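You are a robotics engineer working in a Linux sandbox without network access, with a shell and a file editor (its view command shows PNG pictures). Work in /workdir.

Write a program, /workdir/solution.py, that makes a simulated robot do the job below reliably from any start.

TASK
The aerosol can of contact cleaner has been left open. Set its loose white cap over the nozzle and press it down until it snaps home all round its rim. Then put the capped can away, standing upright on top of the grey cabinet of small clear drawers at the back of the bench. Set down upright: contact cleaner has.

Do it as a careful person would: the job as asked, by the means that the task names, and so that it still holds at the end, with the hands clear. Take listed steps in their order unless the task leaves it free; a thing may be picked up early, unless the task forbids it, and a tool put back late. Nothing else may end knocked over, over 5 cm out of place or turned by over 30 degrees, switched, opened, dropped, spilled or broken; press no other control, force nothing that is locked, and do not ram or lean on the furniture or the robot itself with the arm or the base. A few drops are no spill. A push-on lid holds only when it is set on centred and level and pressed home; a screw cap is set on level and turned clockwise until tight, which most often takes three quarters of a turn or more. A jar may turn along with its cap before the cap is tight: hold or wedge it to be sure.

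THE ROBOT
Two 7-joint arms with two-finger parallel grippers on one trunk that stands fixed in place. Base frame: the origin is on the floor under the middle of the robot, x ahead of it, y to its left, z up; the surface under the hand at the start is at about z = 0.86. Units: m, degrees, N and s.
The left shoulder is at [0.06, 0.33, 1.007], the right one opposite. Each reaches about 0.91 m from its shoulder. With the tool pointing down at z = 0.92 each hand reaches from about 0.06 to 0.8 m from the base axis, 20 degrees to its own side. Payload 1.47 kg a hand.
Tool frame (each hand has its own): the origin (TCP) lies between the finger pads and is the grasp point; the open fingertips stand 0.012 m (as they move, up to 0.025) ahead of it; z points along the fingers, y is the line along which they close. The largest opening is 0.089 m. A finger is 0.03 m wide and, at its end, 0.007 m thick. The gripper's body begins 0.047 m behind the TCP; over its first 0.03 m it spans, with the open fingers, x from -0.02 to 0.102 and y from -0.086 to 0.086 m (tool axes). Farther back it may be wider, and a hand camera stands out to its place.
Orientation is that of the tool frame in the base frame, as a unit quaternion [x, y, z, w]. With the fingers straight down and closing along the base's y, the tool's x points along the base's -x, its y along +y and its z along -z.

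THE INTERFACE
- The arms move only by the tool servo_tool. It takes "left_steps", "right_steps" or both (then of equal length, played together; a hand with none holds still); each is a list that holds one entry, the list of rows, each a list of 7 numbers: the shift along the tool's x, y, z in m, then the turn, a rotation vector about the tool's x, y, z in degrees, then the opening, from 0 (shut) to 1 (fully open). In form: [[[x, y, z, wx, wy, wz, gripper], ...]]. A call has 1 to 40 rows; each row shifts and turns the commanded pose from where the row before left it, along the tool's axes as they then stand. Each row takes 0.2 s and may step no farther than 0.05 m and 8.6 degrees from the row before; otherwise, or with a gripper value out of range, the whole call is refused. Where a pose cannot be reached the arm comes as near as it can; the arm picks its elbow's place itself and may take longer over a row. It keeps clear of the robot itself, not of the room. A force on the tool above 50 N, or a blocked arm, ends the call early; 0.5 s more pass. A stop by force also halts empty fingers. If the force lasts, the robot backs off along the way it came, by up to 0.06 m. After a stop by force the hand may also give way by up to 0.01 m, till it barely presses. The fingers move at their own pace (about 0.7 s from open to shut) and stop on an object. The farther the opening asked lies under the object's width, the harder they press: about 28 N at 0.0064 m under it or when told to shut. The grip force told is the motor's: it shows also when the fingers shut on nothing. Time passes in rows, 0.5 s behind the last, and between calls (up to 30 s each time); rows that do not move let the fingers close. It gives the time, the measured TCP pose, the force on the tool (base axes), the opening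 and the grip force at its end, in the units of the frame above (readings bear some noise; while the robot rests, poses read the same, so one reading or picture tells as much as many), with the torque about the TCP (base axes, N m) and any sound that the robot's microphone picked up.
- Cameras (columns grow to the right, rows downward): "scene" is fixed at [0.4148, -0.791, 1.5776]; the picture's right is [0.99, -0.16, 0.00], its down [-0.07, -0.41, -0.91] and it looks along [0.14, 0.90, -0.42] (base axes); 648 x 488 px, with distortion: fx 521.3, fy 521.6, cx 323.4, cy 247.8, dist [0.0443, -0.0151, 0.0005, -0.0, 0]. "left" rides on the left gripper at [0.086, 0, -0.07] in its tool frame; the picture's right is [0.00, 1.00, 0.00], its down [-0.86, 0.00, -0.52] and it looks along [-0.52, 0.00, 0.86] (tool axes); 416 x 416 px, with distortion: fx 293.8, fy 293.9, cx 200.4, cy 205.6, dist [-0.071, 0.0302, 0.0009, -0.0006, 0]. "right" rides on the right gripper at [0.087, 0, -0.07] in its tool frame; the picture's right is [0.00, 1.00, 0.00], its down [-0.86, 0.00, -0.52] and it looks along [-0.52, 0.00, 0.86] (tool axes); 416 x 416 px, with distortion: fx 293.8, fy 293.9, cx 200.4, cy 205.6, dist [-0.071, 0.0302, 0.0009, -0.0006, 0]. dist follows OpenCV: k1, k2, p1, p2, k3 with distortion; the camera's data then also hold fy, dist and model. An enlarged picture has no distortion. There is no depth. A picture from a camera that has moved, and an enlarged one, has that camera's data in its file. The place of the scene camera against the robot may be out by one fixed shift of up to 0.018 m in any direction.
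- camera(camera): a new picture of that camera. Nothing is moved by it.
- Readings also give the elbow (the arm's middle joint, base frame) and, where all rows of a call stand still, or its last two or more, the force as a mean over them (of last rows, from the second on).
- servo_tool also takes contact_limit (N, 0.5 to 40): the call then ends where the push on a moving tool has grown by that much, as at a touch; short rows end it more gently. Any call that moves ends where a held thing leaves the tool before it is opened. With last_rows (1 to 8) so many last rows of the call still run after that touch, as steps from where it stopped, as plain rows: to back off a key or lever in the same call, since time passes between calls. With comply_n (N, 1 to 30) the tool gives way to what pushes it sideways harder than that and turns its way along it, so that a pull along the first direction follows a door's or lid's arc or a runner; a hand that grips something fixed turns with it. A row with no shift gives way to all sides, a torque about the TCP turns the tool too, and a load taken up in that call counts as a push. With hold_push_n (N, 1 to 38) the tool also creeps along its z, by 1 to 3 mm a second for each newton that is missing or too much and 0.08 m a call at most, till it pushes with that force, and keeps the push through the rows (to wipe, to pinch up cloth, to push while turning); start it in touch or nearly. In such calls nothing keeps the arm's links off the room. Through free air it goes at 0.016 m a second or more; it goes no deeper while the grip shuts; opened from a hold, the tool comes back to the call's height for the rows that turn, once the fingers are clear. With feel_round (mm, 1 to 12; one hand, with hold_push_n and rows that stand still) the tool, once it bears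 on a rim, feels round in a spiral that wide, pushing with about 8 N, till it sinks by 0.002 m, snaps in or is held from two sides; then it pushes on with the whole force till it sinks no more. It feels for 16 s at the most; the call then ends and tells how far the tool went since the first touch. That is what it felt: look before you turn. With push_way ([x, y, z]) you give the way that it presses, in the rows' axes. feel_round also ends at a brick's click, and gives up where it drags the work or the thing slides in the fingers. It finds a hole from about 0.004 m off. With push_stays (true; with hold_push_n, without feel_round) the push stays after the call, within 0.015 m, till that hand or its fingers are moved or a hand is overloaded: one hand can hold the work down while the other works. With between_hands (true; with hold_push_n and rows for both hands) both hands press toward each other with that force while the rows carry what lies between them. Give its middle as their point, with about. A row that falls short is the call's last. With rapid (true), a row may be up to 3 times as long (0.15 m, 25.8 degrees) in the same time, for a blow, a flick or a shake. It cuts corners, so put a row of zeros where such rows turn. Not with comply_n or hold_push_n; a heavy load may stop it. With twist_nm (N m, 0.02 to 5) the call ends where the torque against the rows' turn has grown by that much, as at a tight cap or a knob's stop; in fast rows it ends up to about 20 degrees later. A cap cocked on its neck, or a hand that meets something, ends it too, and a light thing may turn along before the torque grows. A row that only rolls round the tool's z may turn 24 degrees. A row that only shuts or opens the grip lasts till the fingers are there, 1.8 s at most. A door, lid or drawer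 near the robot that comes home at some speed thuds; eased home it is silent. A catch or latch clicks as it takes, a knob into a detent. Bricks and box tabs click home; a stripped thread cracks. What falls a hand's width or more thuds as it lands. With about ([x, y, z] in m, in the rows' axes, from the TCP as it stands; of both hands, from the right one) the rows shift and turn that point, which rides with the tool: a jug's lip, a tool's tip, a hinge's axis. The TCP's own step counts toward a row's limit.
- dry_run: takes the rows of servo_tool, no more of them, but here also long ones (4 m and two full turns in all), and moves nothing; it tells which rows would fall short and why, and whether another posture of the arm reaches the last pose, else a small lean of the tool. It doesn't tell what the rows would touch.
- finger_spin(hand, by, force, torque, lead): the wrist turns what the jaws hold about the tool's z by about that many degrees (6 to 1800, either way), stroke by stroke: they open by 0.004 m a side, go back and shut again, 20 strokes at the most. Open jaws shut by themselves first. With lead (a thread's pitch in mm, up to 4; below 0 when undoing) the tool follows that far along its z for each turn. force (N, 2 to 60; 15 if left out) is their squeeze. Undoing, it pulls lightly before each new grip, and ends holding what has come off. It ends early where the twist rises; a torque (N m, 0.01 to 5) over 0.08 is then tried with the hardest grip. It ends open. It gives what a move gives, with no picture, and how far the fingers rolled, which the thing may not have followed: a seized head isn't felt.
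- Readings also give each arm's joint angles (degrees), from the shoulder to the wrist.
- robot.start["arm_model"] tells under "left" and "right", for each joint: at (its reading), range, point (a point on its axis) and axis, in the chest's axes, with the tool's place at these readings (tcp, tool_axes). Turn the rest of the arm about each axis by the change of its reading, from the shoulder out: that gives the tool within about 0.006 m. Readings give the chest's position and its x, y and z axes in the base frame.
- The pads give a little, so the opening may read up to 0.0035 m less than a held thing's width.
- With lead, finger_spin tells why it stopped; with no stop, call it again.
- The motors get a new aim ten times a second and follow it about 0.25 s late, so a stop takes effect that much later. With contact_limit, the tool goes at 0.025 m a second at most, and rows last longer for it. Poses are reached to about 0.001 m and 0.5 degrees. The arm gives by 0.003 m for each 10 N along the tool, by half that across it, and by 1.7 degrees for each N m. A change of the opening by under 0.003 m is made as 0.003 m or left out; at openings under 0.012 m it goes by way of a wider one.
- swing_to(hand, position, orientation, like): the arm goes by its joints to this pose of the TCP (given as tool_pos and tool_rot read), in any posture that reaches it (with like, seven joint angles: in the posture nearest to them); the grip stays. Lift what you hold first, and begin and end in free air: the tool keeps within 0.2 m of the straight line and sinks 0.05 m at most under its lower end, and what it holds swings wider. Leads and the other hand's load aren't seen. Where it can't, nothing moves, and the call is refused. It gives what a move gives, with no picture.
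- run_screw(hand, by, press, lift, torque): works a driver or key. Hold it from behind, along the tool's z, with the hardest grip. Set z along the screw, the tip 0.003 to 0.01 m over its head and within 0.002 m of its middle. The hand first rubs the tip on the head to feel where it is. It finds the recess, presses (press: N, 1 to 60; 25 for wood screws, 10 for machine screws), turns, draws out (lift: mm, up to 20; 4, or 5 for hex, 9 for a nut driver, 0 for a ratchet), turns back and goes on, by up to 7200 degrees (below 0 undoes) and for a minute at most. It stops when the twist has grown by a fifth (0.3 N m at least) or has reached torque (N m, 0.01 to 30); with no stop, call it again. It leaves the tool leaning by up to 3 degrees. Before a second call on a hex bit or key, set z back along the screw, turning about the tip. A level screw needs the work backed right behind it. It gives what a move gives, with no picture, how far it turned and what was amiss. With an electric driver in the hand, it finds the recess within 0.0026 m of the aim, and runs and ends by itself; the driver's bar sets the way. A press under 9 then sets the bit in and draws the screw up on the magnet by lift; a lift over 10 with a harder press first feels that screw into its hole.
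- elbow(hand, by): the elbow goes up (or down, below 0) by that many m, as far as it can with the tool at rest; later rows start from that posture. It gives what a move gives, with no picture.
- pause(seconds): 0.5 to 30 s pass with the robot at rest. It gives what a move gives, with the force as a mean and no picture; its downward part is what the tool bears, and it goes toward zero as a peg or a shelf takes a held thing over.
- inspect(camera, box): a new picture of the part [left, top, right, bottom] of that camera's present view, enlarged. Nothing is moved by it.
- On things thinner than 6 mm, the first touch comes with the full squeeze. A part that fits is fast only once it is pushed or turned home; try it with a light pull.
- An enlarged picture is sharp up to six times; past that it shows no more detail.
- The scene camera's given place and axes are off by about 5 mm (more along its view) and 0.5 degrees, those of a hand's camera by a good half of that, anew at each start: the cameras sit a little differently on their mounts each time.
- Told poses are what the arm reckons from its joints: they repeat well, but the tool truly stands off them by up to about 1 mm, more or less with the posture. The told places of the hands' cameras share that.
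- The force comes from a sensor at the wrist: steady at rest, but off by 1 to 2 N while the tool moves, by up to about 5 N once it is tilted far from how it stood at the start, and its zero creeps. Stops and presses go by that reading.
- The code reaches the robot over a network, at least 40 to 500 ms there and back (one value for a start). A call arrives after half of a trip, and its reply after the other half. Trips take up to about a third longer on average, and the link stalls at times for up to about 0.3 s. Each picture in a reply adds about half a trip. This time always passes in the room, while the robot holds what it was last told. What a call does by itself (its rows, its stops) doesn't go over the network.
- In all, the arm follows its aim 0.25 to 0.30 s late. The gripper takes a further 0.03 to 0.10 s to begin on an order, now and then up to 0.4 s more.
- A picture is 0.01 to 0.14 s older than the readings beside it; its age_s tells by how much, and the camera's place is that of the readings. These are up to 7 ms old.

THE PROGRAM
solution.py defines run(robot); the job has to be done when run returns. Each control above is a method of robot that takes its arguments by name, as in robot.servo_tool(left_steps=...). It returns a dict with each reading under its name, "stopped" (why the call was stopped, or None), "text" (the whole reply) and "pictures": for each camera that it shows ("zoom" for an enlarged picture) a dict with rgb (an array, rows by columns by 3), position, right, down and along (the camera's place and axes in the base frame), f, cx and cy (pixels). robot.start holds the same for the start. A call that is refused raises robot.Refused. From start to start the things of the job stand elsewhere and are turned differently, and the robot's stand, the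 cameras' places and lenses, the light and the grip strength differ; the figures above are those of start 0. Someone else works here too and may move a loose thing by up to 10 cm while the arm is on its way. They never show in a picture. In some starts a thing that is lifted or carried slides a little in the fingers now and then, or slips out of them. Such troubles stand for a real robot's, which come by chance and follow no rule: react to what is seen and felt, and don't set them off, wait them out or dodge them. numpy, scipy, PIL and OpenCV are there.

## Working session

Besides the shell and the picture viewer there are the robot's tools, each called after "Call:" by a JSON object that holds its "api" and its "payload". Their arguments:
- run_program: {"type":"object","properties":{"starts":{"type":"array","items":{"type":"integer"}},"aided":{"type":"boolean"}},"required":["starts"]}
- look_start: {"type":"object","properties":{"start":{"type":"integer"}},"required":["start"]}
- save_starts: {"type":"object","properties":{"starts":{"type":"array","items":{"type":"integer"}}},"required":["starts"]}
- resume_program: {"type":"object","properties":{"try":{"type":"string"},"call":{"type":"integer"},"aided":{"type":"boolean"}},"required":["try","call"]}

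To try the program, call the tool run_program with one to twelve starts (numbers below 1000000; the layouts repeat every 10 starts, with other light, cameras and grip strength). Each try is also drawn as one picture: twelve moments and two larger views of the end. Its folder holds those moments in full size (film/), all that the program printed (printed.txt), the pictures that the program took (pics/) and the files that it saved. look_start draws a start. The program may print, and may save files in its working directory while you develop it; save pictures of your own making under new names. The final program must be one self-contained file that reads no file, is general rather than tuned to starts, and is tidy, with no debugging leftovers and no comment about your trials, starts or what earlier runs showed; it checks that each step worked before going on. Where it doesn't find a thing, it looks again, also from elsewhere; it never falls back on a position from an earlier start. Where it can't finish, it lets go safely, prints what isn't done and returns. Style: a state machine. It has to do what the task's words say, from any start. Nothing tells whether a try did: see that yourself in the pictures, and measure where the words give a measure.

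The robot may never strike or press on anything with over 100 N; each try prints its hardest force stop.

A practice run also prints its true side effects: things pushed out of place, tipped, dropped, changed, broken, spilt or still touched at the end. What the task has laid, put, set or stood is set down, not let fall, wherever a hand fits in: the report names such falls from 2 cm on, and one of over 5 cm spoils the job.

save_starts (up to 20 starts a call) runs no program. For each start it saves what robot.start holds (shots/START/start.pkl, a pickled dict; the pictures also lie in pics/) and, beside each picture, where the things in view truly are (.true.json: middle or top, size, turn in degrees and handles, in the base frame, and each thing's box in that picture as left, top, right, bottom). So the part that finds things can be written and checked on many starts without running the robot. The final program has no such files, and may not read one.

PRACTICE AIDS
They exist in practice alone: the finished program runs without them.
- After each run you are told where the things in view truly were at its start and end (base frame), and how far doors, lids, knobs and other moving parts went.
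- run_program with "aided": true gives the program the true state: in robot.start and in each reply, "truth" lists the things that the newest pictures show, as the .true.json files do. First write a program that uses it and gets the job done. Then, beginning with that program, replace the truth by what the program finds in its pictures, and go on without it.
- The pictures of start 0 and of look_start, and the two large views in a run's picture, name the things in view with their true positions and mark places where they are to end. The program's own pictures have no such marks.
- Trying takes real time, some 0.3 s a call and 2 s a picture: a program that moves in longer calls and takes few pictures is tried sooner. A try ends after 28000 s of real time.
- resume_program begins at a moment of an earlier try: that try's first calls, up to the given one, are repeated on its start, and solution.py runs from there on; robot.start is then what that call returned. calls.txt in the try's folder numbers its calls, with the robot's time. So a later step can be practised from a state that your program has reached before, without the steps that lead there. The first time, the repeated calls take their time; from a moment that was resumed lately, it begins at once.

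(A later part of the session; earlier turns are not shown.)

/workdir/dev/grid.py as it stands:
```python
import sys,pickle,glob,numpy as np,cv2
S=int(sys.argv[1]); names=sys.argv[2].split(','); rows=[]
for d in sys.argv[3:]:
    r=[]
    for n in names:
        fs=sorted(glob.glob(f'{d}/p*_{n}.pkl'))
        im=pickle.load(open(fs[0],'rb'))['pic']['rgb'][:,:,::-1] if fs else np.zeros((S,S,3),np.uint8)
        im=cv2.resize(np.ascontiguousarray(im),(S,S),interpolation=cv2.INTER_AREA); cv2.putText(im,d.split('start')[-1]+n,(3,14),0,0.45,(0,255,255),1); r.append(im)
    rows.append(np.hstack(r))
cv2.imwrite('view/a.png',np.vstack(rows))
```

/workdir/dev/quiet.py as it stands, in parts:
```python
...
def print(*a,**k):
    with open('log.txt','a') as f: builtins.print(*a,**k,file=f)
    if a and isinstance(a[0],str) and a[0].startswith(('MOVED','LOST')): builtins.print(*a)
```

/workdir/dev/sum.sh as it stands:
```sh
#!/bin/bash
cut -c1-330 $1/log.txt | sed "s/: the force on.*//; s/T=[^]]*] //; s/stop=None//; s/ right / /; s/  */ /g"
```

Call:
{"api": "run_program", "payload": {"starts": [30,31,32,33,34,35,36,37,38,39,40,41], "aided": true}}

```text
start 30: the program ran to its end; ended at 99 s after 61 calls; force stops 0; side effects: none; picture: runs/010_start30/film.png
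truly, at the start (base frame, m): contact cleaner can middle [0.374, 0.024, 0.941], turned 51.0 degrees; small parts cabinet top top [0.864, 0.055, 1.16], turned -90.0 degrees
truly, at the end (base frame, m): contact cleaner can middle [0.843, -0.015, 1.241], turned -14.0 degrees; small parts cabinet top top [0.864, 0.055, 1.16], turned -90.0 degrees; lid middle [0.843, -0.015, 1.313], turned -155.0 degrees; tape measure middle [0.879, -0.37, 1.301], turned -90.0 degrees; top right small parts cabinet drawer middle [0.859, -0.09, 1.108], slid to 0.0 (shut 0.0, open 0.125); adjustable spanner middle [0.914, -0.183, 1.567], turned -175.0 degrees; insulating tape middle [0.836, 0.166, 1.329], turned -71.0 degrees; top third small parts cabinet drawer middle [0.859, 0.007, 1.108], slid to 0.0 (shut 0.0, open 0.125); new M5 x 21 screw middle [0.816, -0.107, 1.022], turned 103.0 degrees; new M5 x 21 screw middle [0.814, -0.075, 1.022], turned -136.0 degrees; sponge middle [0.46, 0.48, 0.876]; second right small parts cabinet drawer middle [0.859, -0.09, 1.035], slid to 0.0 (shut 0.0, open 0.125); new M5 x 21 screw middle [0.85, -0.105, 1.022], turned 82.0 degrees; drive pulley middle [0.45, 0.285, 0.867], turned -90.0 degrees
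truly, parts that move: joint yoke turns from -40 (shut) to 40 (open) degrees: 2.2 at the start, 2.2 to 2.2 on the way, 2.2 at the end; test key slides from 0 (shut) to 2 (open) mm: -0 at the start, -0 to -0 on the way, -0 at the end; input selector turns from -55 (shut) to 55 (open) degrees: -55 at the start, -55 to -55 on the way, -55 at the end; joint cross turns from -40 (shut) to 40 (open) degrees: -30.9 at the start, -30.9 to -30.9 on the way, -30.9 at the end; top right small parts cabinet drawer slides from 0 (shut) to 125 (open) mm: 0 at the start, 0 to 0 on the way, 0 at the end; top third small parts cabinet drawer slides from 0 (shut) to 125 (open) mm: 0 at the start, 0 to 0 on the way, 0 at the end; second right small parts cabinet drawer slides from 0 (shut) to 125 (open) mm: 0 at the start, 0 to 0 on the way, 0 at the end; second third small parts cabinet drawer slides from 0 (shut) to 125 (open) mm: 0 at the start, 0 to 0 on the way, 0 at the end

start 31: the program ran to its end; ended at 80 s after 61 calls; force stops 0; side effects: none; picture: runs/010_start31/film.png
truly, at the start (base frame, m): contact cleaner can middle [0.249, 0.077, 0.941], turned -129.0 degrees; small parts cabinet top top [0.864, 0.105, 1.16], turned -90.0 degrees
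truly, at the end (base frame, m): contact cleaner can middle [0.842, 0.0, 1.241], turned 148.0 degrees; small parts cabinet top top [0.864, 0.105, 1.16], turned -90.0 degrees; lid middle [0.842, 0.0, 1.313], turned -173.0 degrees; tape measure middle [0.879, -0.32, 1.301], turned -90.0 degrees; adjustable spanner middle [0.914, -0.133, 1.567], turned -175.0 degrees; top right small parts cabinet drawer middle [0.859, -0.04, 1.108], slid to 0.0 (shut 0.0, open 0.125); spanner middle [0.91, -0.385, 1.379], turned 168.0 degrees; new M5 x 21 screw middle [0.816, -0.057, 1.022], turned 103.0 degrees; spanner middle [0.91, -0.309, 1.582], turned 168.0 degrees; top third small parts cabinet drawer middle [0.859, 0.057, 1.108], slid to 0.0 (shut 0.0, open 0.125); new M5 x 21 screw middle [0.814, -0.025, 1.022], turned -136.0 degrees
truly, parts that move: joint yoke turns from -40 (shut) to 40 (open) degrees: 2.2 at the start, 2.2 to 2.2 on the way, 2.2 at the end; input selector turns from -55 (shut) to 55 (open) degrees: -55 at the start, -55 to -55 on the way, -55 at the end; test key slides from 0 (shut) to 2 (open) mm: -0 at the start, -0 to -0 on the way, -0 at the end; top right small parts cabinet drawer slides from 0 (shut) to 125 (open) mm: 0 at the start, 0 to 0 on the way, 0 at the end; top third small parts cabinet drawer slides from 0 (shut) to 125 (open) mm: 0 at the start, 0 to 0 on the way, 0 at the end; second right small parts cabinet drawer slides from 0 (shut) to 125 (open) mm: 0 at the start, 0 to 0 on the way, 0 at the end; second third small parts cabinet drawer slides from 0 (shut) to 125 (open) mm: 0 at the start, 0 to 0 on the way, 0 at the end; top second small parts cabinet drawer slides from 0 (shut) to 125 (open) mm: 0 at the start, 0 to 0 on the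 way, 0 at the end

start 32: the program ran to its end; ended at 91 s after 61 calls; force stops 0; side effects: lubricant can tipped; picture: runs/010_start32/film.png
truly, at the start (base frame, m): contact cleaner can middle [0.218, 0.051, 0.941], turned -70.0 degrees; small parts cabinet top top [0.864, 0.055, 1.16], turned -90.0 degrees
truly, at the end (base frame, m): contact cleaner can middle [0.516, -0.085, 0.893], turned 100.0 degrees; small parts cabinet top top [0.864, 0.055, 1.16], turned -90.0 degrees; lid middle [0.848, -0.014, 1.183], turned 165.0 degrees; tape measure middle [0.879, -0.37, 1.301], turned -90.0 degrees; top right small parts cabinet drawer middle [0.858, -0.091, 1.108], slid to 0.0009 (shut 0.0, open 0.125); adjustable spanner middle [0.914, -0.183, 1.567], turned -175.0 degrees; top third small parts cabinet drawer middle [0.859, 0.006, 1.108], slid to 0.0 (shut 0.0, open 0.125); insulating tape middle [0.836, 0.166, 1.329], turned -71.0 degrees; new M5 x 21 screw middle [0.816, -0.107, 1.022], turned 103.0 degrees; new M5 x 21 screw middle [0.814, -0.075, 1.022], turned -136.0 degrees; second right small parts cabinet drawer middle [0.859, -0.091, 1.035], slid to 0.0 (shut 0.0, open 0.125); sponge middle [0.46, 0.48, 0.876]; new M5 x 21 screw middle [0.85, -0.105, 1.022], turned 82.0 degrees; drive pulley middle [0.45, 0.285, 0.867], turned -90.0 degrees
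truly, parts that move: joint yoke turns from -40 (shut) to 40 (open) degrees: 2.2 at the start, 2.2 to 2.2 on the way, 2.2 at the end; test key slides from 0 (shut) to 2 (open) mm: -0 at the start, -0 to -0 on the way, -0 at the end; input selector turns from -55 (shut) to 55 (open) degrees: -55 at the start, -55 to -55 on the way, -55 at the end; top right small parts cabinet drawer slides from 0 (shut) to 125 (open) mm: 0 at the start, 0 to 0.9 on the way, 0.9 at the end; top third small parts cabinet drawer slides from 0 (shut) to 125 (open) mm: 0 at the start, 0 to 0 on the way, 0 at the end; second right small parts cabinet drawer slides from 0 (shut) to 125 (open) mm: 0 at the start, 0 to 0 on the way, 0 at the end; second third small parts cabinet drawer slides from 0 (shut) to 125 (open) mm: 0 at the start, 0 to 0 on the way, 0 at the end; top second small parts cabinet drawer slides from 0 (shut) to 125 (open) mm: 0 at the start, 0 to 0 on the way, 0 at the end

start 33: the program ran to its end; ended at 99 s after 61 calls; force stops 0; side effects: none; picture: runs/010_start33/film.png
truly, at the start (base frame, m): contact cleaner can middle [0.394, 0.059, 0.941], turned -10.0 degrees; small parts cabinet top top [0.864, 0.055, 1.16], turned -90.0 degrees; drive pulley middle [0.45, 0.285, 0.867], turned -90.0 degrees; brass gear middle [0.48, 0.34, 0.866], turned -90.0 degrees; sponge middle [0.46, 0.48, 0.876]; nylon pinion middle [0.51, 0.275, 0.866], turned -90.0 degrees; stripped tape transport middle [0.465, 0.2, 0.868], turned -87.0 degrees
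truly, at the end (base frame, m): contact cleaner can middle [0.842, -0.015, 1.241], turned -74.0 degrees; small parts cabinet top top [0.864, 0.055, 1.16], turned -90.0 degrees; lid middle [0.843, -0.015, 1.314], turned -154.0 degrees; tape measure middle [0.879, -0.37, 1.301], turned -90.0 degrees; top right small parts cabinet drawer middle [0.859, -0.091, 1.108], slid to 0.0 (shut 0.0, open 0.125); adjustable spanner middle [0.914, -0.183, 1.567], turned -175.0 degrees; insulating tape middle [0.836, 0.166, 1.329], turned -71.0 degrees; top third small parts cabinet drawer middle [0.859, 0.006, 1.108], slid to 0.0 (shut 0.0, open 0.125); new M5 x 21 screw middle [0.816, -0.107, 1.022], turned 103.0 degrees; new M5 x 21 screw middle [0.814, -0.075, 1.022], turned -136.0 degrees; sponge middle [0.46, 0.48, 0.876]; second right small parts cabinet drawer middle [0.859, -0.091, 1.035], slid to 0.0 (shut 0.0, open 0.125); drive pulley middle [0.45, 0.285, 0.867], turned -90.0 degrees
truly, parts that move: joint yoke turns from -40 (shut) to 40 (open) degrees: 2.2 at the start, 2.2 to 2.2 on the way, 2.2 at the end; test key slides from 0 (shut) to 2 (open) mm: -0 at the start, -0 to -0 on the way, -0 at the end; input selector turns from -55 (shut) to 55 (open) degrees: -55 at the start, -55 to -55 on the way, -55 at the end; top right small parts cabinet drawer slides from 0 (shut) to 125 (open) mm: 0 at the start, 0 to 0 on the way, 0 at the end; top third small parts cabinet drawer slides from 0 (shut) to 125 (open) mm: 0 at the start, 0 to 0 on the way, 0 at the end; second right small parts cabinet drawer slides from 0 (shut) to 125 (open) mm: 0 at the start, 0 to 0 on the way, 0 at the end; second third small parts cabinet drawer slides from 0 (shut) to 125 (open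) mm: 0 at the start, 0 to 0 on the way, 0 at the end; top second small parts cabinet drawer slides from 0 (shut) to 125 (open) mm: 0 at the start, 0 to 0 on the way, 0 at the end

start 34: the program ran to its end; ended at 86 s after 61 calls; force stops 0; side effects: none; picture: runs/010_start34/film.png
truly, at the start (base frame, m): contact cleaner can middle [0.192, -0.016, 0.941], turned 11.0 degrees; small parts cabinet top top [0.864, 0.005, 1.16], turned -90.0 degrees; sponge middle [0.46, 0.43, 0.876]; drive pulley middle [0.45, 0.235, 0.867], turned -90.0 degrees; brass gear middle [0.48, 0.29, 0.866], turned -90.0 degrees; nylon pinion middle [0.51, 0.225, 0.866], turned -90.0 degrees; stripped tape transport middle [0.465, 0.15, 0.868], turned -87.0 degrees; bath lid middle [0.518, 0.66, 0.992], turned to -0.0 degrees (shut 0.0, open 100.0)
truly, at the end (base frame, m): contact cleaner can middle [0.842, -0.065, 1.241], turned -83.0 degrees; small parts cabinet top top [0.864, 0.005, 1.16], turned -90.0 degrees; lid middle [0.842, -0.065, 1.314], turned 176.0 degrees; insulating tape middle [0.836, 0.116, 1.329], turned -71.0 degrees; top right small parts cabinet drawer middle [0.859, -0.14, 1.108], slid to 0.0 (shut 0.0, open 0.125); top third small parts cabinet drawer middle [0.859, -0.043, 1.108], slid to 0.0 (shut 0.0, open 0.125); adjustable spanner middle [0.914, -0.233, 1.567], turned -175.0 degrees; tape measure middle [0.879, -0.42, 1.301], turned -90.0 degrees; new M5 x 21 screw middle [0.816, -0.157, 1.022], turned 103.0 degrees; new M5 x 21 screw middle [0.814, -0.125, 1.022], turned -136.0 degrees; sponge middle [0.46, 0.43, 0.876]; top second small parts cabinet drawer middle [0.859, 0.054, 1.108], slid to 0.0 (shut 0.0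, open 0.125); second right small parts cabinet drawer middle [0.859, -0.14, 1.035], slid to 0.0 (shut 0.0, open 0.125)
truly, parts that move: bath lid turns from 0 (shut) to 100 (open) degrees: -0 at the start, -0 to -0 on the way, -0 at the end; joint yoke turns from -40 (shut) to 40 (open) degrees: 2.2 at the start, 2.2 to 2.2 on the way, 2.2 at the end; test key slides from 0 (shut) to 2 (open) mm: -0 at the start, -0 to -0 on the way, -0 at the end; input selector turns from -55 (shut) to 55 (open) degrees: -55 at the start, -55 to -55 on the way, -55 at the end; top right small parts cabinet drawer slides from 0 (shut) to 125 (open) mm: 0 at the start, 0 to 0 on the way, 0 at the end; top third small parts cabinet drawer slides from 0 (shut) to 125 (open) mm: 0 at the start, 0 to 0 on the way, 0 at the end; second right small parts cabinet drawer slides from 0 (shut) to 125 (open) mm: 0 at the start, 0 to 0 on the way, 0 at the end; second third small parts cabinet drawer slides from 0 (shut) to 125 (open) mm: 0 at the start, 0 to 0 on the way, 0 at the end

start 35: the program ran to its end; ended at 81 s after 61 calls; force stops 0; side effects: none; picture: runs/010_start35/film.png
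truly, at the start (base frame, m): contact cleaner can middle [0.379, 0.041, 0.941], turned 22.0 degrees; small parts cabinet top top [0.864, 0.055, 1.16], turned -90.0 degrees
truly, at the end (base frame, m): contact cleaner can middle [0.841, -0.015, 1.241], turned -43.0 degrees; small parts cabinet top top [0.864, 0.055, 1.16], turned -90.0 degrees; lid middle [0.841, -0.015, 1.313], turned -155.0 degrees; top right small parts cabinet drawer middle [0.859, -0.091, 1.108], slid to 0.0 (shut 0.0, open 0.125); adjustable spanner middle [0.914, -0.183, 1.567], turned -175.0 degrees; insulating tape middle [0.836, 0.166, 1.329], turned -71.0 degrees; top third small parts cabinet drawer middle [0.859, 0.006, 1.108], slid to 0.0 (shut 0.0, open 0.125); new M5 x 21 screw middle [0.816, -0.107, 1.022], turned 103.0 degrees; new M5 x 21 screw middle [0.814, -0.075, 1.022], turned -136.0 degrees; sponge middle [0.46, 0.48, 0.876]; second right small parts cabinet drawer middle [0.859, -0.091, 1.035], slid to 0.0 (shut 0.0, open 0.125); drive pulley middle [0.45, 0.285, 0.867], turned -90.0 degrees
truly, parts that move: joint yoke turns from -40 (shut) to 40 (open) degrees: 2.2 at the start, 2.2 to 2.2 on the way, 2.2 at the end; input selector turns from -55 (shut) to 55 (open) degrees: -55 at the start, -55 to -55 on the way, -55 at the end; test key slides from 0 (shut) to 2 (open) mm: -0 at the start, -0 to -0 on the way, -0 at the end; joint cross turns from -40 (shut) to 40 (open) degrees: -30.9 at the start, -30.9 to -30.9 on the way, -30.9 at the end; top right small parts cabinet drawer slides from 0 (shut) to 125 (open) mm: 0 at the start, 0 to 0 on the way, 0 at the end; top third small parts cabinet drawer slides from 0 (shut) to 125 (open) mm: 0 at the start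, 0 to 0 on the way, 0 at the end; second right small parts cabinet drawer slides from 0 (shut) to 125 (open) mm: 0 at the start, 0 to 0 on the way, 0 at the end; second third small parts cabinet drawer slides from 0 (shut) to 125 (open) mm: 0 at the start, 0 to 0 on the way, 0 at the end

start 36: the program ran to its end; ended at 82 s after 61 calls; force stops 0; side effects: none; picture: runs/010_start36/film.png
truly, at the start (base frame, m): contact cleaner can middle [0.238, -0.008, 0.941], turned 32.0 degrees; small parts cabinet top top [0.864, 0.005, 1.16], turned -90.0 degrees; sponge middle [0.46, 0.43, 0.876]; drive pulley middle [0.45, 0.235, 0.867], turned -90.0 degrees; brass gear middle [0.48, 0.29, 0.866], turned -90.0 degrees; nylon pinion middle [0.51, 0.225, 0.866], turned -90.0 degrees; stripped tape transport middle [0.465, 0.15, 0.868], turned -87.0 degrees; bath lid middle [0.518, 0.66, 0.992], turned to -0.0 degrees (shut 0.0, open 100.0)
truly, at the end (base frame, m): contact cleaner can middle [0.842, -0.065, 1.241], turned -54.0 degrees; small parts cabinet top top [0.864, 0.005, 1.16], turned -90.0 degrees; lid middle [0.842, -0.065, 1.313], turned -176.0 degrees; insulating tape middle [0.836, 0.116, 1.329], turned -71.0 degrees; top right small parts cabinet drawer middle [0.859, -0.141, 1.108], slid to 0.0 (shut 0.0, open 0.125); top third small parts cabinet drawer middle [0.859, -0.044, 1.108], slid to 0.0 (shut 0.0, open 0.125); adjustable spanner middle [0.914, -0.233, 1.567], turned -175.0 degrees; new M5 x 21 screw middle [0.816, -0.157, 1.022], turned 103.0 degrees; new M5 x 21 screw middle [0.814, -0.125, 1.022], turned -136.0 degrees; sponge middle [0.46, 0.43, 0.876]; top second small parts cabinet drawer middle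 [0.859, 0.053, 1.108], slid to 0.0 (shut 0.0, open 0.125); second right small parts cabinet drawer middle [0.859, -0.141, 1.035], slid to 0.0 (shut 0.0, open 0.125); new M5 x 21 screw middle [0.85, -0.155, 1.022], turned 82.0 degrees
truly, parts that move: bath lid turns from 0 (shut) to 100 (open) degrees: -0 at the start, -0 to -0 on the way, -0 at the end; joint yoke turns from -40 (shut) to 40 (open) degrees: 2.2 at the start, 2.2 to 2.2 on the way, 2.2 at the end; input selector turns from -55 (shut) to 55 (open) degrees: -55 at the start, -55 to -55 on the way, -55 at the end; top right small parts cabinet drawer slides from 0 (shut) to 125 (open) mm: 0 at the start, 0 to 0 on the way, 0 at the end; top third small parts cabinet drawer slides from 0 (shut) to 125 (open) mm: 0 at the start, 0 to 0 on the way, 0 at the end; second right small parts cabinet drawer slides from 0 (shut) to 125 (open) mm: 0 at the start, 0 to 0 on the way, 0 at the end; second third small parts cabinet drawer slides from 0 (shut) to 125 (open) mm: 0 at the start, 0 to 0 on the way, 0 at the end; top second small parts cabinet drawer slides from 0 (shut) to 125 (open) mm: 0 at the start, 0 to 0 on the way, 0 at the end

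start 37: the program ran to its end; ended at 40 s after 28 calls; force stops 0; side effects: none; picture: runs/010_start37/film.png
truly, at the start (base frame, m): contact cleaner can middle [0.257, 0.133, 0.941], turned 84.0 degrees; small parts cabinet top top [0.864, 0.105, 1.16], turned -90.0 degrees; input valve middle [0.535, -0.38, 0.954], turned -90.0 degrees; driver valve middle [0.535, -0.435, 0.96], turned -90.0 degrees; output valve middle [0.535, -0.49, 0.969], turned -90.0 degrees; input selector middle [0.475, -0.37, 0.891], turned to -55.0 degrees (shut -55.0, open 55.0); volume knob middle [0.475, -0.435, 0.891], turned to -135.0 degrees (shut -135.0, open 135.0); flat screwdriver middle [0.425, -0.48, 0.875], turned -87.0 degrees; felt oil applicator middle [0.23, -0.51, 0.886], turned -90.0 degrees; screw dish middle [0.485, -0.17, 0.881], turned -90.0 degrees; tin of oiled felt middle [0.33, -0.555, 0.866], turned -90.0 degrees; lid middle [0.29, -0.07, 0.883], turned -90.0 degrees; valve amplifier middle [0.579, -0.48, 0.924], turned -90.0 degrees; red terminal thumb nut middle [0.52, -0.605, 0.935], turned -90.0 degrees; dummy load middle [0.542, -0.59, 0.928], turned -90.0 degrees
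truly, at the end (base frame, m): contact cleaner can middle [0.257, 0.133, 0.941], turned 84.0 degrees; small parts cabinet top top [0.864, 0.105, 1.16], turned -90.0 degrees; drive pulley middle [0.45, 0.335, 0.867], turned -90.0 degrees
truly, parts that move: input selector turns from -55 (shut) to 55 (open) degrees: -55 at the start, -55 to -55 on the way, -55 at the end; volume knob turns from -135 (shut) to 135 (open) degrees: -135 at the start, -135 to -135 on the way, -135 at the end; joint yoke turns from -40 (shut) to 40 (open) degrees: 2.2 at the start, 2.2 to 2.2 on the way, 2.2 at the end; test key slides from 0 (shut) to 2 (open) mm: -0 at the start, -0 to -0 on the way, -0 at the end
LOST cap

start 38: the program ran to its end; ended at 91 s after 61 calls; force stops 0; side effects: none; picture: runs/010_start38/film.png
truly, at the start (base frame, m): contact cleaner can middle [0.276, 0.081, 0.941], turned -67.0 degrees; small parts cabinet top top [0.864, 0.105, 1.16], turned -90.0 degrees; input valve middle [0.535, -0.38, 0.954], turned -90.0 degrees; driver valve middle [0.535, -0.435, 0.96], turned -90.0 degrees; output valve middle [0.535, -0.49, 0.969], turned -90.0 degrees; input selector middle [0.475, -0.37, 0.891], turned to -55.0 degrees (shut -55.0, open 55.0); volume knob middle [0.475, -0.435, 0.891], turned to -135.0 degrees (shut -135.0, open 135.0); flat screwdriver middle [0.425, -0.48, 0.875], turned -87.0 degrees; felt oil applicator middle [0.23, -0.51, 0.886], turned -90.0 degrees; screw dish middle [0.485, -0.17, 0.881], turned -90.0 degrees; tin of oiled felt middle [0.33, -0.555, 0.866], turned -90.0 degrees; lid middle [0.29, -0.07, 0.883], turned -90.0 degrees; valve amplifier middle [0.579, -0.48, 0.924], turned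 -90.0 degrees; red terminal thumb nut middle [0.52, -0.605, 0.935], turned -90.0 degrees; dummy load middle [0.542, -0.59, 0.928], turned -90.0 degrees
truly, at the end (base frame, m): contact cleaner can middle [0.843, 0.0, 1.241], turned -147.0 degrees; small parts cabinet top top [0.864, 0.105, 1.16], turned -90.0 degrees; lid middle [0.843, 0.0, 1.313], turned -170.0 degrees; tape measure middle [0.879, -0.32, 1.301], turned -90.0 degrees; adjustable spanner middle [0.914, -0.133, 1.567], turned -175.0 degrees; top right small parts cabinet drawer middle [0.859, -0.04, 1.108], slid to 0.0 (shut 0.0, open 0.125); spanner middle [0.91, -0.385, 1.379], turned 168.0 degrees; new M5 x 21 screw middle [0.816, -0.057, 1.022], turned 103.0 degrees; spanner middle [0.91, -0.309, 1.582], turned 168.0 degrees; top third small parts cabinet drawer middle [0.859, 0.057, 1.108], slid to 0.0 (shut 0.0, open 0.125); new M5 x 21 screw middle [0.814, -0.025, 1.022], turned -136.0 degrees
truly, parts that move: input selector turns from -55 (shut) to 55 (open) degrees: -55 at the start, -55 to -55 on the way, -55 at the end; volume knob turns from -135 (shut) to 135 (open) degrees: -135 at the start, -135 to -135 on the way, -135 at the end; joint yoke turns from -40 (shut) to 40 (open) degrees: 2.2 at the start, 2.2 to 2.2 on the way, 2.2 at the end; test key slides from 0 (shut) to 2 (open) mm: -0 at the start, -0 to -0 on the way, -0 at the end; top right small parts cabinet drawer slides from 0 (shut) to 125 (open) mm: 0 at the start, 0 to 0 on the way, 0 at the end; top third small parts cabinet drawer slides from 0 (shut) to 125 (open) mm: 0 at the start, 0 to 0 on the way, 0 at the end; second right small parts cabinet drawer slides from 0 (shut) to 125 (open) mm: 0 at the start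, 0 to 0 on the way, 0 at the end; second third small parts cabinet drawer slides from 0 (shut) to 125 (open) mm: 0 at the start, 0 to 0 on the way, 0 at the end

start 39: the program ran to its end; ended at 93 s after 61 calls; force stops 0; side effects: none; picture: runs/010_start39/film.png
truly, at the start (base frame, m): contact cleaner can middle [0.353, 0.06, 0.941], turned 89.0 degrees; small parts cabinet top top [0.864, 0.055, 1.16], turned -90.0 degrees
truly, at the end (base frame, m): contact cleaner can middle [0.843, -0.015, 1.241], turned 21.0 degrees; small parts cabinet top top [0.864, 0.055, 1.16], turned -90.0 degrees; lid middle [0.843, -0.015, 1.313], turned -159.0 degrees; tape measure middle [0.879, -0.37, 1.301], turned -90.0 degrees; top right small parts cabinet drawer middle [0.859, -0.09, 1.108], slid to 0.0 (shut 0.0, open 0.125); adjustable spanner middle [0.914, -0.183, 1.567], turned -175.0 degrees; insulating tape middle [0.836, 0.166, 1.329], turned -71.0 degrees; top third small parts cabinet drawer middle [0.859, 0.007, 1.108], slid to 0.0 (shut 0.0, open 0.125); new M5 x 21 screw middle [0.816, -0.107, 1.022], turned 103.0 degrees; new M5 x 21 screw middle [0.814, -0.075, 1.022], turned -136.0 degrees; sponge middle [0.46, 0.48, 0.876]; second right small parts cabinet drawer middle [0.859, -0.09, 1.035], slid to 0.0 (shut 0.0, open 0.125); new M5 x 21 screw middle [0.85, -0.105, 1.022], turned 82.0 degrees; drive pulley middle [0.45, 0.285, 0.867], turned -90.0 degrees
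truly, parts that move: joint yoke turns from -40 (shut) to 40 (open) degrees: 2.2 at the start, 2.2 to 2.2 on the way, 2.2 at the end; test key slides from 0 (shut) to 2 (open) mm: -0 at the start, -0 to -0 on the way, -0 at the end; input selector turns from -55 (shut) to 55 (open) degrees: -55 at the start, -55 to -55 on the way, -55 at the end; top right small parts cabinet drawer slides from 0 (shut) to 125 (open) mm: 0 at the start, 0 to 0 on the way, 0 at the end; top third small parts cabinet drawer slides from 0 (shut) to 125 (open) mm: 0 at the start, 0 to 0 on the way, 0 at the end; second right small parts cabinet drawer slides from 0 (shut) to 125 (open) mm: 0 at the start, 0 to 0 on the way, 0 at the end; second third small parts cabinet drawer slides from 0 (shut) to 125 (open) mm: 0 at the start, 0 to 0 on the way, 0 at the end; top second small parts cabinet drawer slides from 0 (shut) to 125 (open) mm: 0 at the start, 0 to 0 on the way, 0 at the end

start 40: the program ran to its end; ended at 100 s after 61 calls; force stops 0; side effects: none; picture: runs/010_start40/film.png
truly, at the start (base frame, m): contact cleaner can middle [0.374, 0.024, 0.941], turned 51.0 degrees; small parts cabinet top top [0.864, 0.055, 1.16], turned -90.0 degrees
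truly, at the end (base frame, m): contact cleaner can middle [0.842, -0.015, 1.241], turned -14.0 degrees; small parts cabinet top top [0.864, 0.055, 1.16], turned -90.0 degrees; lid middle [0.842, -0.016, 1.314], turned -155.0 degrees; tape measure middle [0.879, -0.37, 1.301], turned -90.0 degrees; top right small parts cabinet drawer middle [0.859, -0.09, 1.108], slid to 0.0 (shut 0.0, open 0.125); adjustable spanner middle [0.914, -0.183, 1.567], turned -175.0 degrees; insulating tape middle [0.836, 0.166, 1.329], turned -71.0 degrees; top third small parts cabinet drawer middle [0.859, 0.007, 1.108], slid to 0.0 (shut 0.0, open 0.125); new M5 x 21 screw middle [0.816, -0.107, 1.022], turned 103.0 degrees; new M5 x 21 screw middle [0.814, -0.075, 1.022], turned -136.0 degrees; sponge middle [0.46, 0.48, 0.876]; second right small parts cabinet drawer middle [0.859, -0.09, 1.035], slid to 0.0 (shut 0.0, open 0.125); new M5 x 21 screw middle [0.85, -0.105, 1.022], turned 82.0 degrees; drive pulley middle [0.45, 0.285, 0.867], turned -90.0 degrees
truly, parts that move: joint yoke turns from -40 (shut) to 40 (open) degrees: 2.2 at the start, 2.2 to 2.2 on the way, 2.2 at the end; test key slides from 0 (shut) to 2 (open) mm: -0 at the start, -0 to -0 on the way, -0 at the end; input selector turns from -55 (shut) to 55 (open) degrees: -55 at the start, -55 to -55 on the way, -55 at the end; top right small parts cabinet drawer slides from 0 (shut) to 125 (open) mm: 0 at the start, 0 to 0 on the way, 0 at the end; top third small parts cabinet drawer slides from 0 (shut) to 125 (open) mm: 0 at the start, 0 to 0 on the way, 0 at the end; second right small parts cabinet drawer slides from 0 (shut) to 125 (open) mm: 0 at the start, 0 to 0 on the way, 0 at the end; second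 third small parts cabinet drawer slides from 0 (shut) to 125 (open) mm: 0 at the start, 0 to 0 on the way, 0 at the end; top second small parts cabinet drawer slides from 0 (shut) to 125 (open) mm: 0 at the start, 0 to 0 on the way, 0 at the end

start 41: the program ran to its end; ended at 84 s after 61 calls; force stops 0; side effects: none; picture: runs/010_start41/film.png
truly, at the start (base frame, m): contact cleaner can middle [0.249, 0.077, 0.941], turned -129.0 degrees; small parts cabinet top top [0.864, 0.105, 1.16], turned -90.0 degrees; input valve middle [0.535, -0.38, 0.954], turned -90.0 degrees; driver valve middle [0.535, -0.435, 0.96], turned -90.0 degrees; output valve middle [0.535, -0.49, 0.969], turned -90.0 degrees; input selector middle [0.475, -0.37, 0.891], turned to -55.0 degrees (shut -55.0, open 55.0); volume knob middle [0.475, -0.435, 0.891], turned to -135.0 degrees (shut -135.0, open 135.0); flat screwdriver middle [0.425, -0.48, 0.875], turned -87.0 degrees; felt oil applicator middle [0.23, -0.51, 0.886], turned -90.0 degrees; screw dish middle [0.485, -0.17, 0.881], turned -90.0 degrees; tin of oiled felt middle [0.33, -0.555, 0.866], turned -90.0 degrees; lid middle [0.29, -0.07, 0.883], turned -90.0 degrees; valve amplifier middle [0.579, -0.48, 0.924], turned -90.0 degrees; red terminal thumb nut middle [0.52, -0.605, 0.935], turned -90.0 degrees; dummy load middle [0.542, -0.59, 0.928], turned -90.0 degrees
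truly, at the end (base frame, m): contact cleaner can middle [0.842, 0.0, 1.241], turned 147.0 degrees; small parts cabinet top top [0.864, 0.105, 1.16], turned -90.0 degrees; lid middle [0.842, 0.0, 1.313], turned -174.0 degrees; tape measure middle [0.879, -0.32, 1.301], turned -90.0 degrees; adjustable spanner middle [0.914, -0.133, 1.567], turned -175.0 degrees; top right small parts cabinet drawer middle [0.859, -0.04, 1.108], slid to 0.0 (shut 0.0, open 0.125); new M5 x 21 screw middle [0.816, -0.057, 1.022], turned 103.0 degrees; top third small parts cabinet drawer middle [0.859, 0.057, 1.108], slid to 0.0 (shut 0.0, open 0.125); drive pulley middle [0.45, 0.335, 0.867], turned -90.0 degrees; new M5 x 21 screw middle [0.814, -0.025, 1.022], turned -136.0 degrees
truly, parts that move: input selector turns from -55 (shut) to 55 (open) degrees: -55 at the start, -55 to -55 on the way, -55 at the end; volume knob turns from -135 (shut) to 135 (open) degrees: -135 at the start, -135 to -135 on the way, -135 at the end; joint yoke turns from -40 (shut) to 40 (open) degrees: 2.2 at the start, 2.2 to 2.2 on the way, 2.2 at the end; test key slides from 0 (shut) to 2 (open) mm: -0 at the start, -0 to -0 on the way, -0 at the end; top right small parts cabinet drawer slides from 0 (shut) to 125 (open) mm: 0 at the start, 0 to 0 on the way, 0 at the end; top third small parts cabinet drawer slides from 0 (shut) to 125 (open) mm: 0 at the start, 0 to 0 on the way, 0 at the end; second right small parts cabinet drawer slides from 0 (shut) to 125 (open) mm: 0 at the start, 0 to 0 on the way, 0 at the end; second third small parts cabinet drawer slides from 0 (shut) to 125 (open) mm: 0 at the start, 0 to 0 on the way, 0 at the end
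```

```bash
cd /workdir; dev/sum.sh runs/010_start32 | tail -20 | cut -c1-220; echo; dev/sum.sh runs/010_start37 | tail -16| cut -c1-220; python dev/grid.py 340 canheld,canlift,canfront,canover runs/010_start32; cp view/a.png view/r1.png; python dev/grid.py 340 candown,done,check,sideB runs/010_start32; cp view/a.png view/r2.png;  python dev/grid.py 340 capheld,caplift,canA,lost runs/010_start37; python - <<'E'
import cv2,numpy as np
cv2.imwrite('view/a.png',np.vstack([cv2.imread(f'view/{n}.png') for n in('r1','r2','a')]))
E
```

```text
t=60.4 p=[ 0.285 -0.0486 0.9444] z=[-0.555 0.827 -0.088] F=[-0.1, 0.1, -0.4] w=0.0889 g=0.1 q=[ 30 9 -20 141 69 100 -153] 
 cap [0.218, 0.051, 1.013] 0 [0.99, 1.036] can [0.218, 0.051, 0.941] 0 [0.86, 1.021]
t=66.2 p=[0.2178 0.0514 0.9438] z=[-0.558 0.826 -0.087] F=[0.1, 0.3, -0.7] w=0.0889 g=0.0 q=[ 40 5 -9 147 86 88 -151] 
 cap [0.218, 0.051, 1.013] 0 [0.99, 1.036] can [0.218, 0.051, 0.941] 0 [0.86, 1.021]
t=68.2 p=[0.2181 0.0513 0.9438] z=[-0.559 0.825 -0.087] F=[0.1, 0.0, -0.5] w=0.0655 g=28.3 q=[ 40 5 -9 147 86 88 -151] 
 cap [0.218, 0.051, 1.013] 0 [0.99, 1.036] can [0.218, 0.051, 0.941] 0 [0.86, 1.021]
t=71.6 p=[0.2179 0.0509 1.2834] z=[-0.553 0.828 -0.087] F=[0.1, 0.1, -2.4] w=0.0647 g=27.4 q=[ 42 -26 -8 125 82 88 -99] 
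 cap [0.22, 0.048, 1.295] 0 [1.272, 1.318] can [0.22, 0.048, 1.223] 0 [1.142, 1.304]
t=76.3 p=[ 0.7108 -0.1066 1.283 ] z=[ 0.74 0.667 -0.086] F=[0.6, -0.1, -1.5] w=0.0644 g=25.2 q=[ 26 6 -12 93 98 28 -99] 
 cap [0.707, -0.11, 1.29] 1 [1.266, 1.313] can [0.708, -0.109, 1.218] 1 [1.136, 1.299]
t=79.3 p=[ 0.8418 -0.0144 1.2784] z=[ 0.812 0.578 -0.087] F=[0.3, 0.4, 0.1] w=0.0644 g=25.3 q=[ 29 47 -18 41 77 19 -65] 
 ['heard: pop, thud']
 cap [0.839, -0.017, 1.285] 5 [1.258, 1.312] can [0.516, -0.084, 0.893] 90 [0.849, 0.937]
t=84.0 p=[ 0.8426 -0.0143 1.2226] z=[ 0.817 0.57 -0.086] F=[0.6, 0.3, 0.2] w=0.0644 g=25.2 q=[ 30 44 -14 50 93 15 -85] 
 cap [0.839, -0.017, 1.23] 5 [1.203, 1.257] can [0.516, -0.085, 0.893] 90 [0.848, 0.938]
t=85.8 p=[ 0.8425 -0.0142 1.2227] z=[ 0.818 0.569 -0.086] F=[0.5, 0.4, 0.2] w=0.0885 g=0.1 q=[ 30 44 -14 50 93 15 -85] 
t=88.3 p=[ 0.7276 -0.0948 1.2227] z=[ 0.818 0.569 -0.086] F=[0.7, 0.2, 0.1] w=0.0885 g=0.1 q=[ 27 11 -9 93 117 19 -118] 
 cap [0.848, -0.014, 1.183] 0 [1.16, 1.205] can [0.516, -0.085, 0.893] 90 [0.848, 0.938]
t=90.6 p=[ 0.5603 -0.1497 1.3582] z=[ 0.819 0.567 -0.088] F=[0.1, 0.0, 0.7] w=0.0885 g=0.0 q=[ 25 -24 -2 116 75 13 -76] 
 cap [0.848, -0.014, 1.183] 0 [1.16, 1.205] can [0.516, -0.085, 0.893] 90 [0.848, 0.938]

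t=23.5 p=[ 0.2898 -0.0706 0.9701] z=[-0.002 -0.002 -1. ] F=[0.0, 0.2, 0.2] w=0.0888 g=0.0 q=[ 50 -24 -1 140 0 64 -131] 
 cap [0.29, -0.07, 0.883] 0 [0.86, 0.905] can [0.257, 0.133, 0.941] 0 [0.86, 1.021]
t=28.4 p=[ 0.2898 -0.07 0.8879] z=[-0.002 -0.002 -1. ] F=[0.0, 0.2, 0.3] w=0.0888 g=0.1 q=[ 50 -17 -1 149 0 49 -131] 
 cap [0.29, -0.07, 0.883] 0 [0.86, 0.905] can [0.257, 0.133, 0.941] 0 [0.86, 1.021]
t=30.9 p=[ 0.29 -0.0701 0.8885] z=[-0. -0.002 -1. ] F=[0.0, 0.5, 0.4] w=0.0624 g=9.9 q=[ 50 -17 -1 148 0 49 -131] 
 cap [0.29, -0.07, 0.883] 0 [0.86, 0.906] can [0.257, 0.133, 0.941] 0 [0.86, 1.021]
t=33.8 p=[ 0.2895 -0.0701 1.1299] z=[-0.002 -0.004 -1. ] F=[0.2, -0.1, -0.1] w=0.0624 g=9.8 q=[ 50 -24 -1 113 0 91 -131] 
 cap [0.29, -0.07, 1.125] 0 [1.102, 1.147] can [0.257, 0.133, 0.941] 0 [0.86, 1.021]
t=36.0 p=[ 0.2802 -0.0049 1.1343] z=[-0.001 0.002 -1. ] F=[0.3, -0.1, 0.4] w=0.0576 g=0.1 q=[ 47 -15 7 105 2 90 -97] stop=stopped in row 4 (right hand): the held thing left the tool; the comma
 ['heard: thud']
 cap [0.281, -0.03, 0.883] 0 [0.86, 0.905] can [0.257, 0.133, 0.941] 0 [0.86, 1.021]
LOST cap
 cap [0.281, -0.03, 0.883] 0 [0.86, 0.905] can [0.257, 0.133, 0.941] 0 [0.86, 1.021]
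t=39.1 p=[ 0.2801 -0.1607 1.3202] z=[-0.169 0.006 -0.986] F=[0.4, 0.3, 0.1] w=0.0576 g=0.0 q=[ 42 -8 -9 61 6 135 -142] 
 cap [0.281, -0.03, 0.883] 0 [0.86, 0.905] can [0.257, 0.133, 0.941] 0 [0.86, 1.021]
 cap [0.281, -0.03, 0.883] 0 [0.86, 0.905] can [0.257, 0.133, 0.941] 0 [0.86, 1.021]
```

View /workdir/view/a.png

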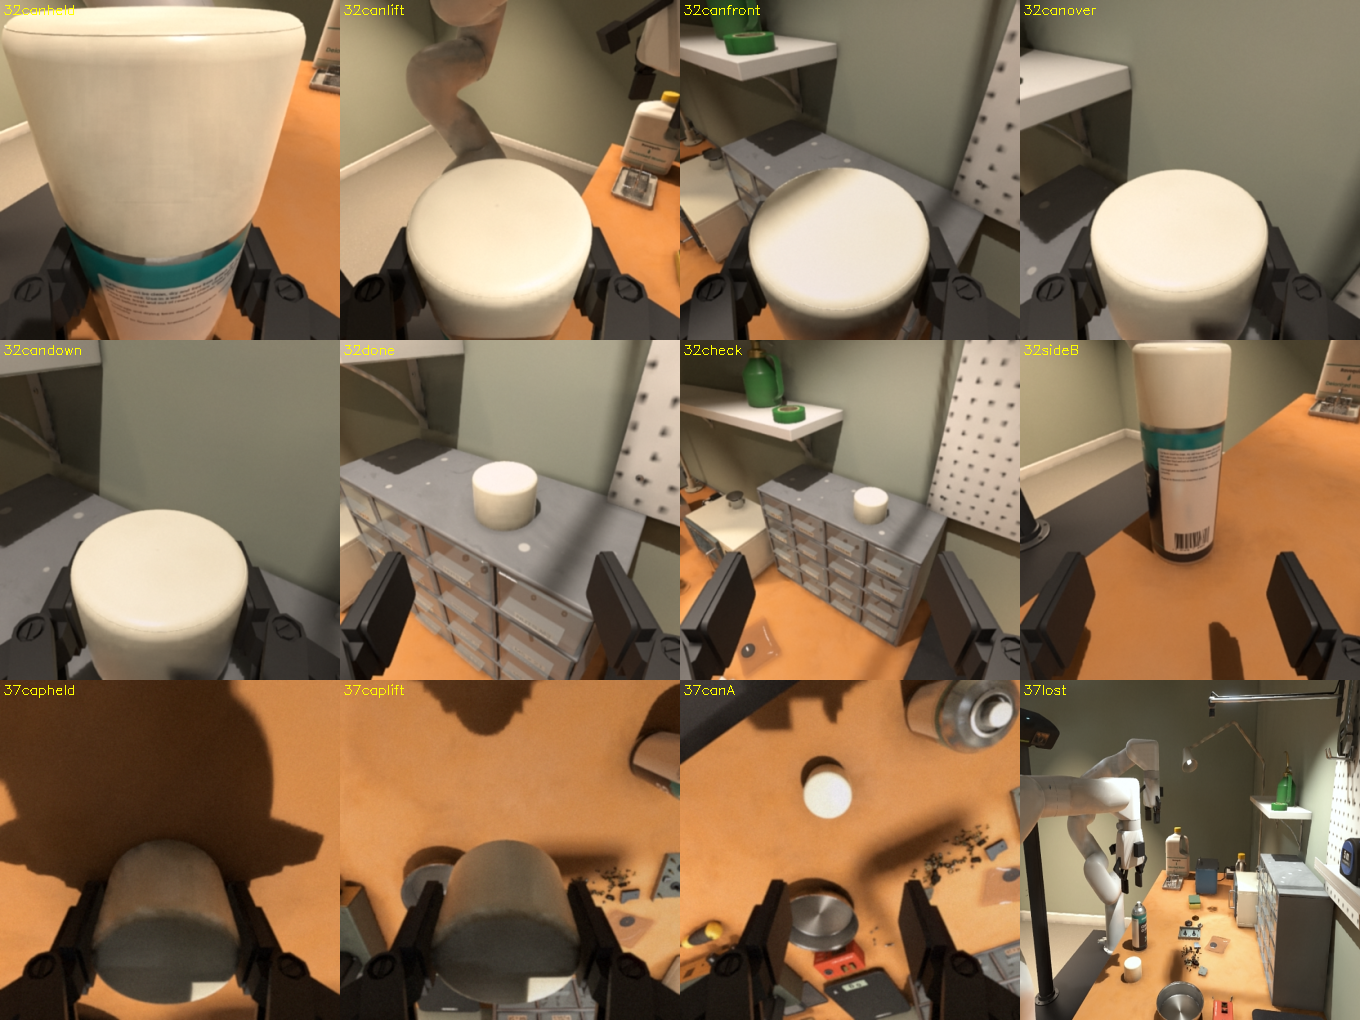

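```bash
cd /workdir; cat > dev/slide2.py <<'E'
import sys,pickle,glob,numpy as np
from scipy.spatial.transform import Rotation as Rot
np.set_printoptions(precision=0,suppress=True,linewidth=200)
for d in sys.argv[1:]:
    o=d.split('start')[-1]+' '
    for f in sorted(glob.glob(d+'/p*.pkl')):
        n=f.split('_')[-1][:-4]
        if n not in('capheld','caplift','canA','canB','canC','canheld','canlift','canfront','canover'): continue
        D=pickle.load(open(f,'rb')); s=D['state']; t=D['truth']['lid' if n in('capheld','caplift','canA','canB','canC') else 'contact cleaner can']
        R=Rot.from_quat(s['right_tool_rot']).as_matrix(); v=R.T@(np.array(t['centre'])-s['right_tool_pos'])*1000
        o+=f"{n[3:]}:{v[0]:.0f},{v[1]:.0f},{v[2]:.0f}/{t['tilt']} "
    print(o)
E
python dev/slide2.py runs/010_*
```

```text
30 held:0,0,6/0 lift:-0,1,5/0 A:1,0,6/0 B:0,-0,6/0 C:0,1,6/0 held:-3,0,0/0 lift:-4,-0,1/0 front:-4,0,1/0 over:-3,1,1/0 
31 held:-0,-1,5/0 lift:-1,-0,6/0 A:-1,-0,6/0 B:-1,-1,5/0 C:-1,-1,6/0 held:-3,0,-0/0 lift:-3,0,0/0 front:-3,0,1/0 over:-4,1,1/0 
32 held:-0,0,7/0 lift:0,0,7/0 A:-0,-0,7/0 B:-0,-0,7/0 C:0,0,7/0 held:-3,-0,0/0 lift:-60,-0,2/0 front:-65,-0,2/1 over:-410,-133,-271/90 
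33 held:0,-0,7/0 lift:-0,0,6/0 A:-1,0,7/0 B:-0,-0,7/0 C:-0,0,6/0 held:-3,0,-0/0 lift:-3,0,1/0 front:-4,-0,0/0 over:-3,1,-0/0 
34 held:-0,0,6/0 lift:-0,-0,6/0 A:0,-0,5/0 B:0,-0,6/0 C:-1,0,7/0 held:-3,-0,-0/0 lift:-4,-0,0/0 front:-4,-1,1/0 over:-3,-0,-1/0 
35 held:-0,0,6/0 lift:-0,-0,6/0 A:-0,-0,6/0 B:-0,0,6/0 C:-0,-0,6/0 held:-2,0,-1/0 lift:-2,0,0/0 front:-3,0,-1/0 over:-3,-1,-0/0 
36 held:-0,0,5/0 lift:-0,-0,5/0 A:-1,-0,5/0 B:-0,-0,6/0 C:0,0,6/0 held:-3,0,-0/0 lift:-4,0,-0/0 front:-3,0,1/0 over:-3,0,0/0 
37 held:0,0,5/0 lift:-1,0,5/0 A:-13,-22,251/0 
38 held:-1,-1,5/0 lift:-0,-1,5/0 A:-1,0,6/0 B:-1,-0,6/0 C:-1,-0,6/0 held:-3,0,1/0 lift:-4,0,1/0 front:-4,1,1/0 over:-4,1,1/0 
39 held:0,0,6/0 lift:-1,-1,5/0 A:-0,1,6/0 B:0,-0,5/0 C:-0,-1,7/0 held:-3,-0,0/0 lift:-4,0,0/0 front:-3,1,1/0 over:-3,1,1/0 
40 held:0,-0,6/0 lift:-0,-0,6/0 A:-0,-0,6/0 B:1,-0,6/0 C:-0,0,6/0 held:-3,-0,-0/0 lift:-4,0,1/0 front:-3,-1,-0/0 over:-4,0,1/0 
41 held:-0,-0,6/0 lift:-0,0,6/0 A:-0,-0,6/0 B:-0,0,6/0 C:-1,-0,7/0 held:-3,-0,-0/0 lift:-3,-0,0/0 front:-3,-1,-0/0 over:-4,-0,-0/0 
```

```bash
cd /workdir; grep -c snap runs/010_*/log.txt | tr '\n' ' '; python dev/grid.py 330 cabL,cabR,sideB,check runs/010_start3{1,4,9}
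```

```text
runs/010_start30/log.txt:1 runs/010_start31/log.txt:1 runs/010_start32/log.txt:1 runs/010_start33/log.txt:1 runs/010_start34/log.txt:1 runs/010_start35/log.txt:1 runs/010_start36/log.txt:1 runs/010_start37/log.txt:0 runs/010_start38/log.txt:1 runs/010_start39/log.txt:1 runs/010_start40/log.txt:1 runs/010_start41/log.txt:1 
```

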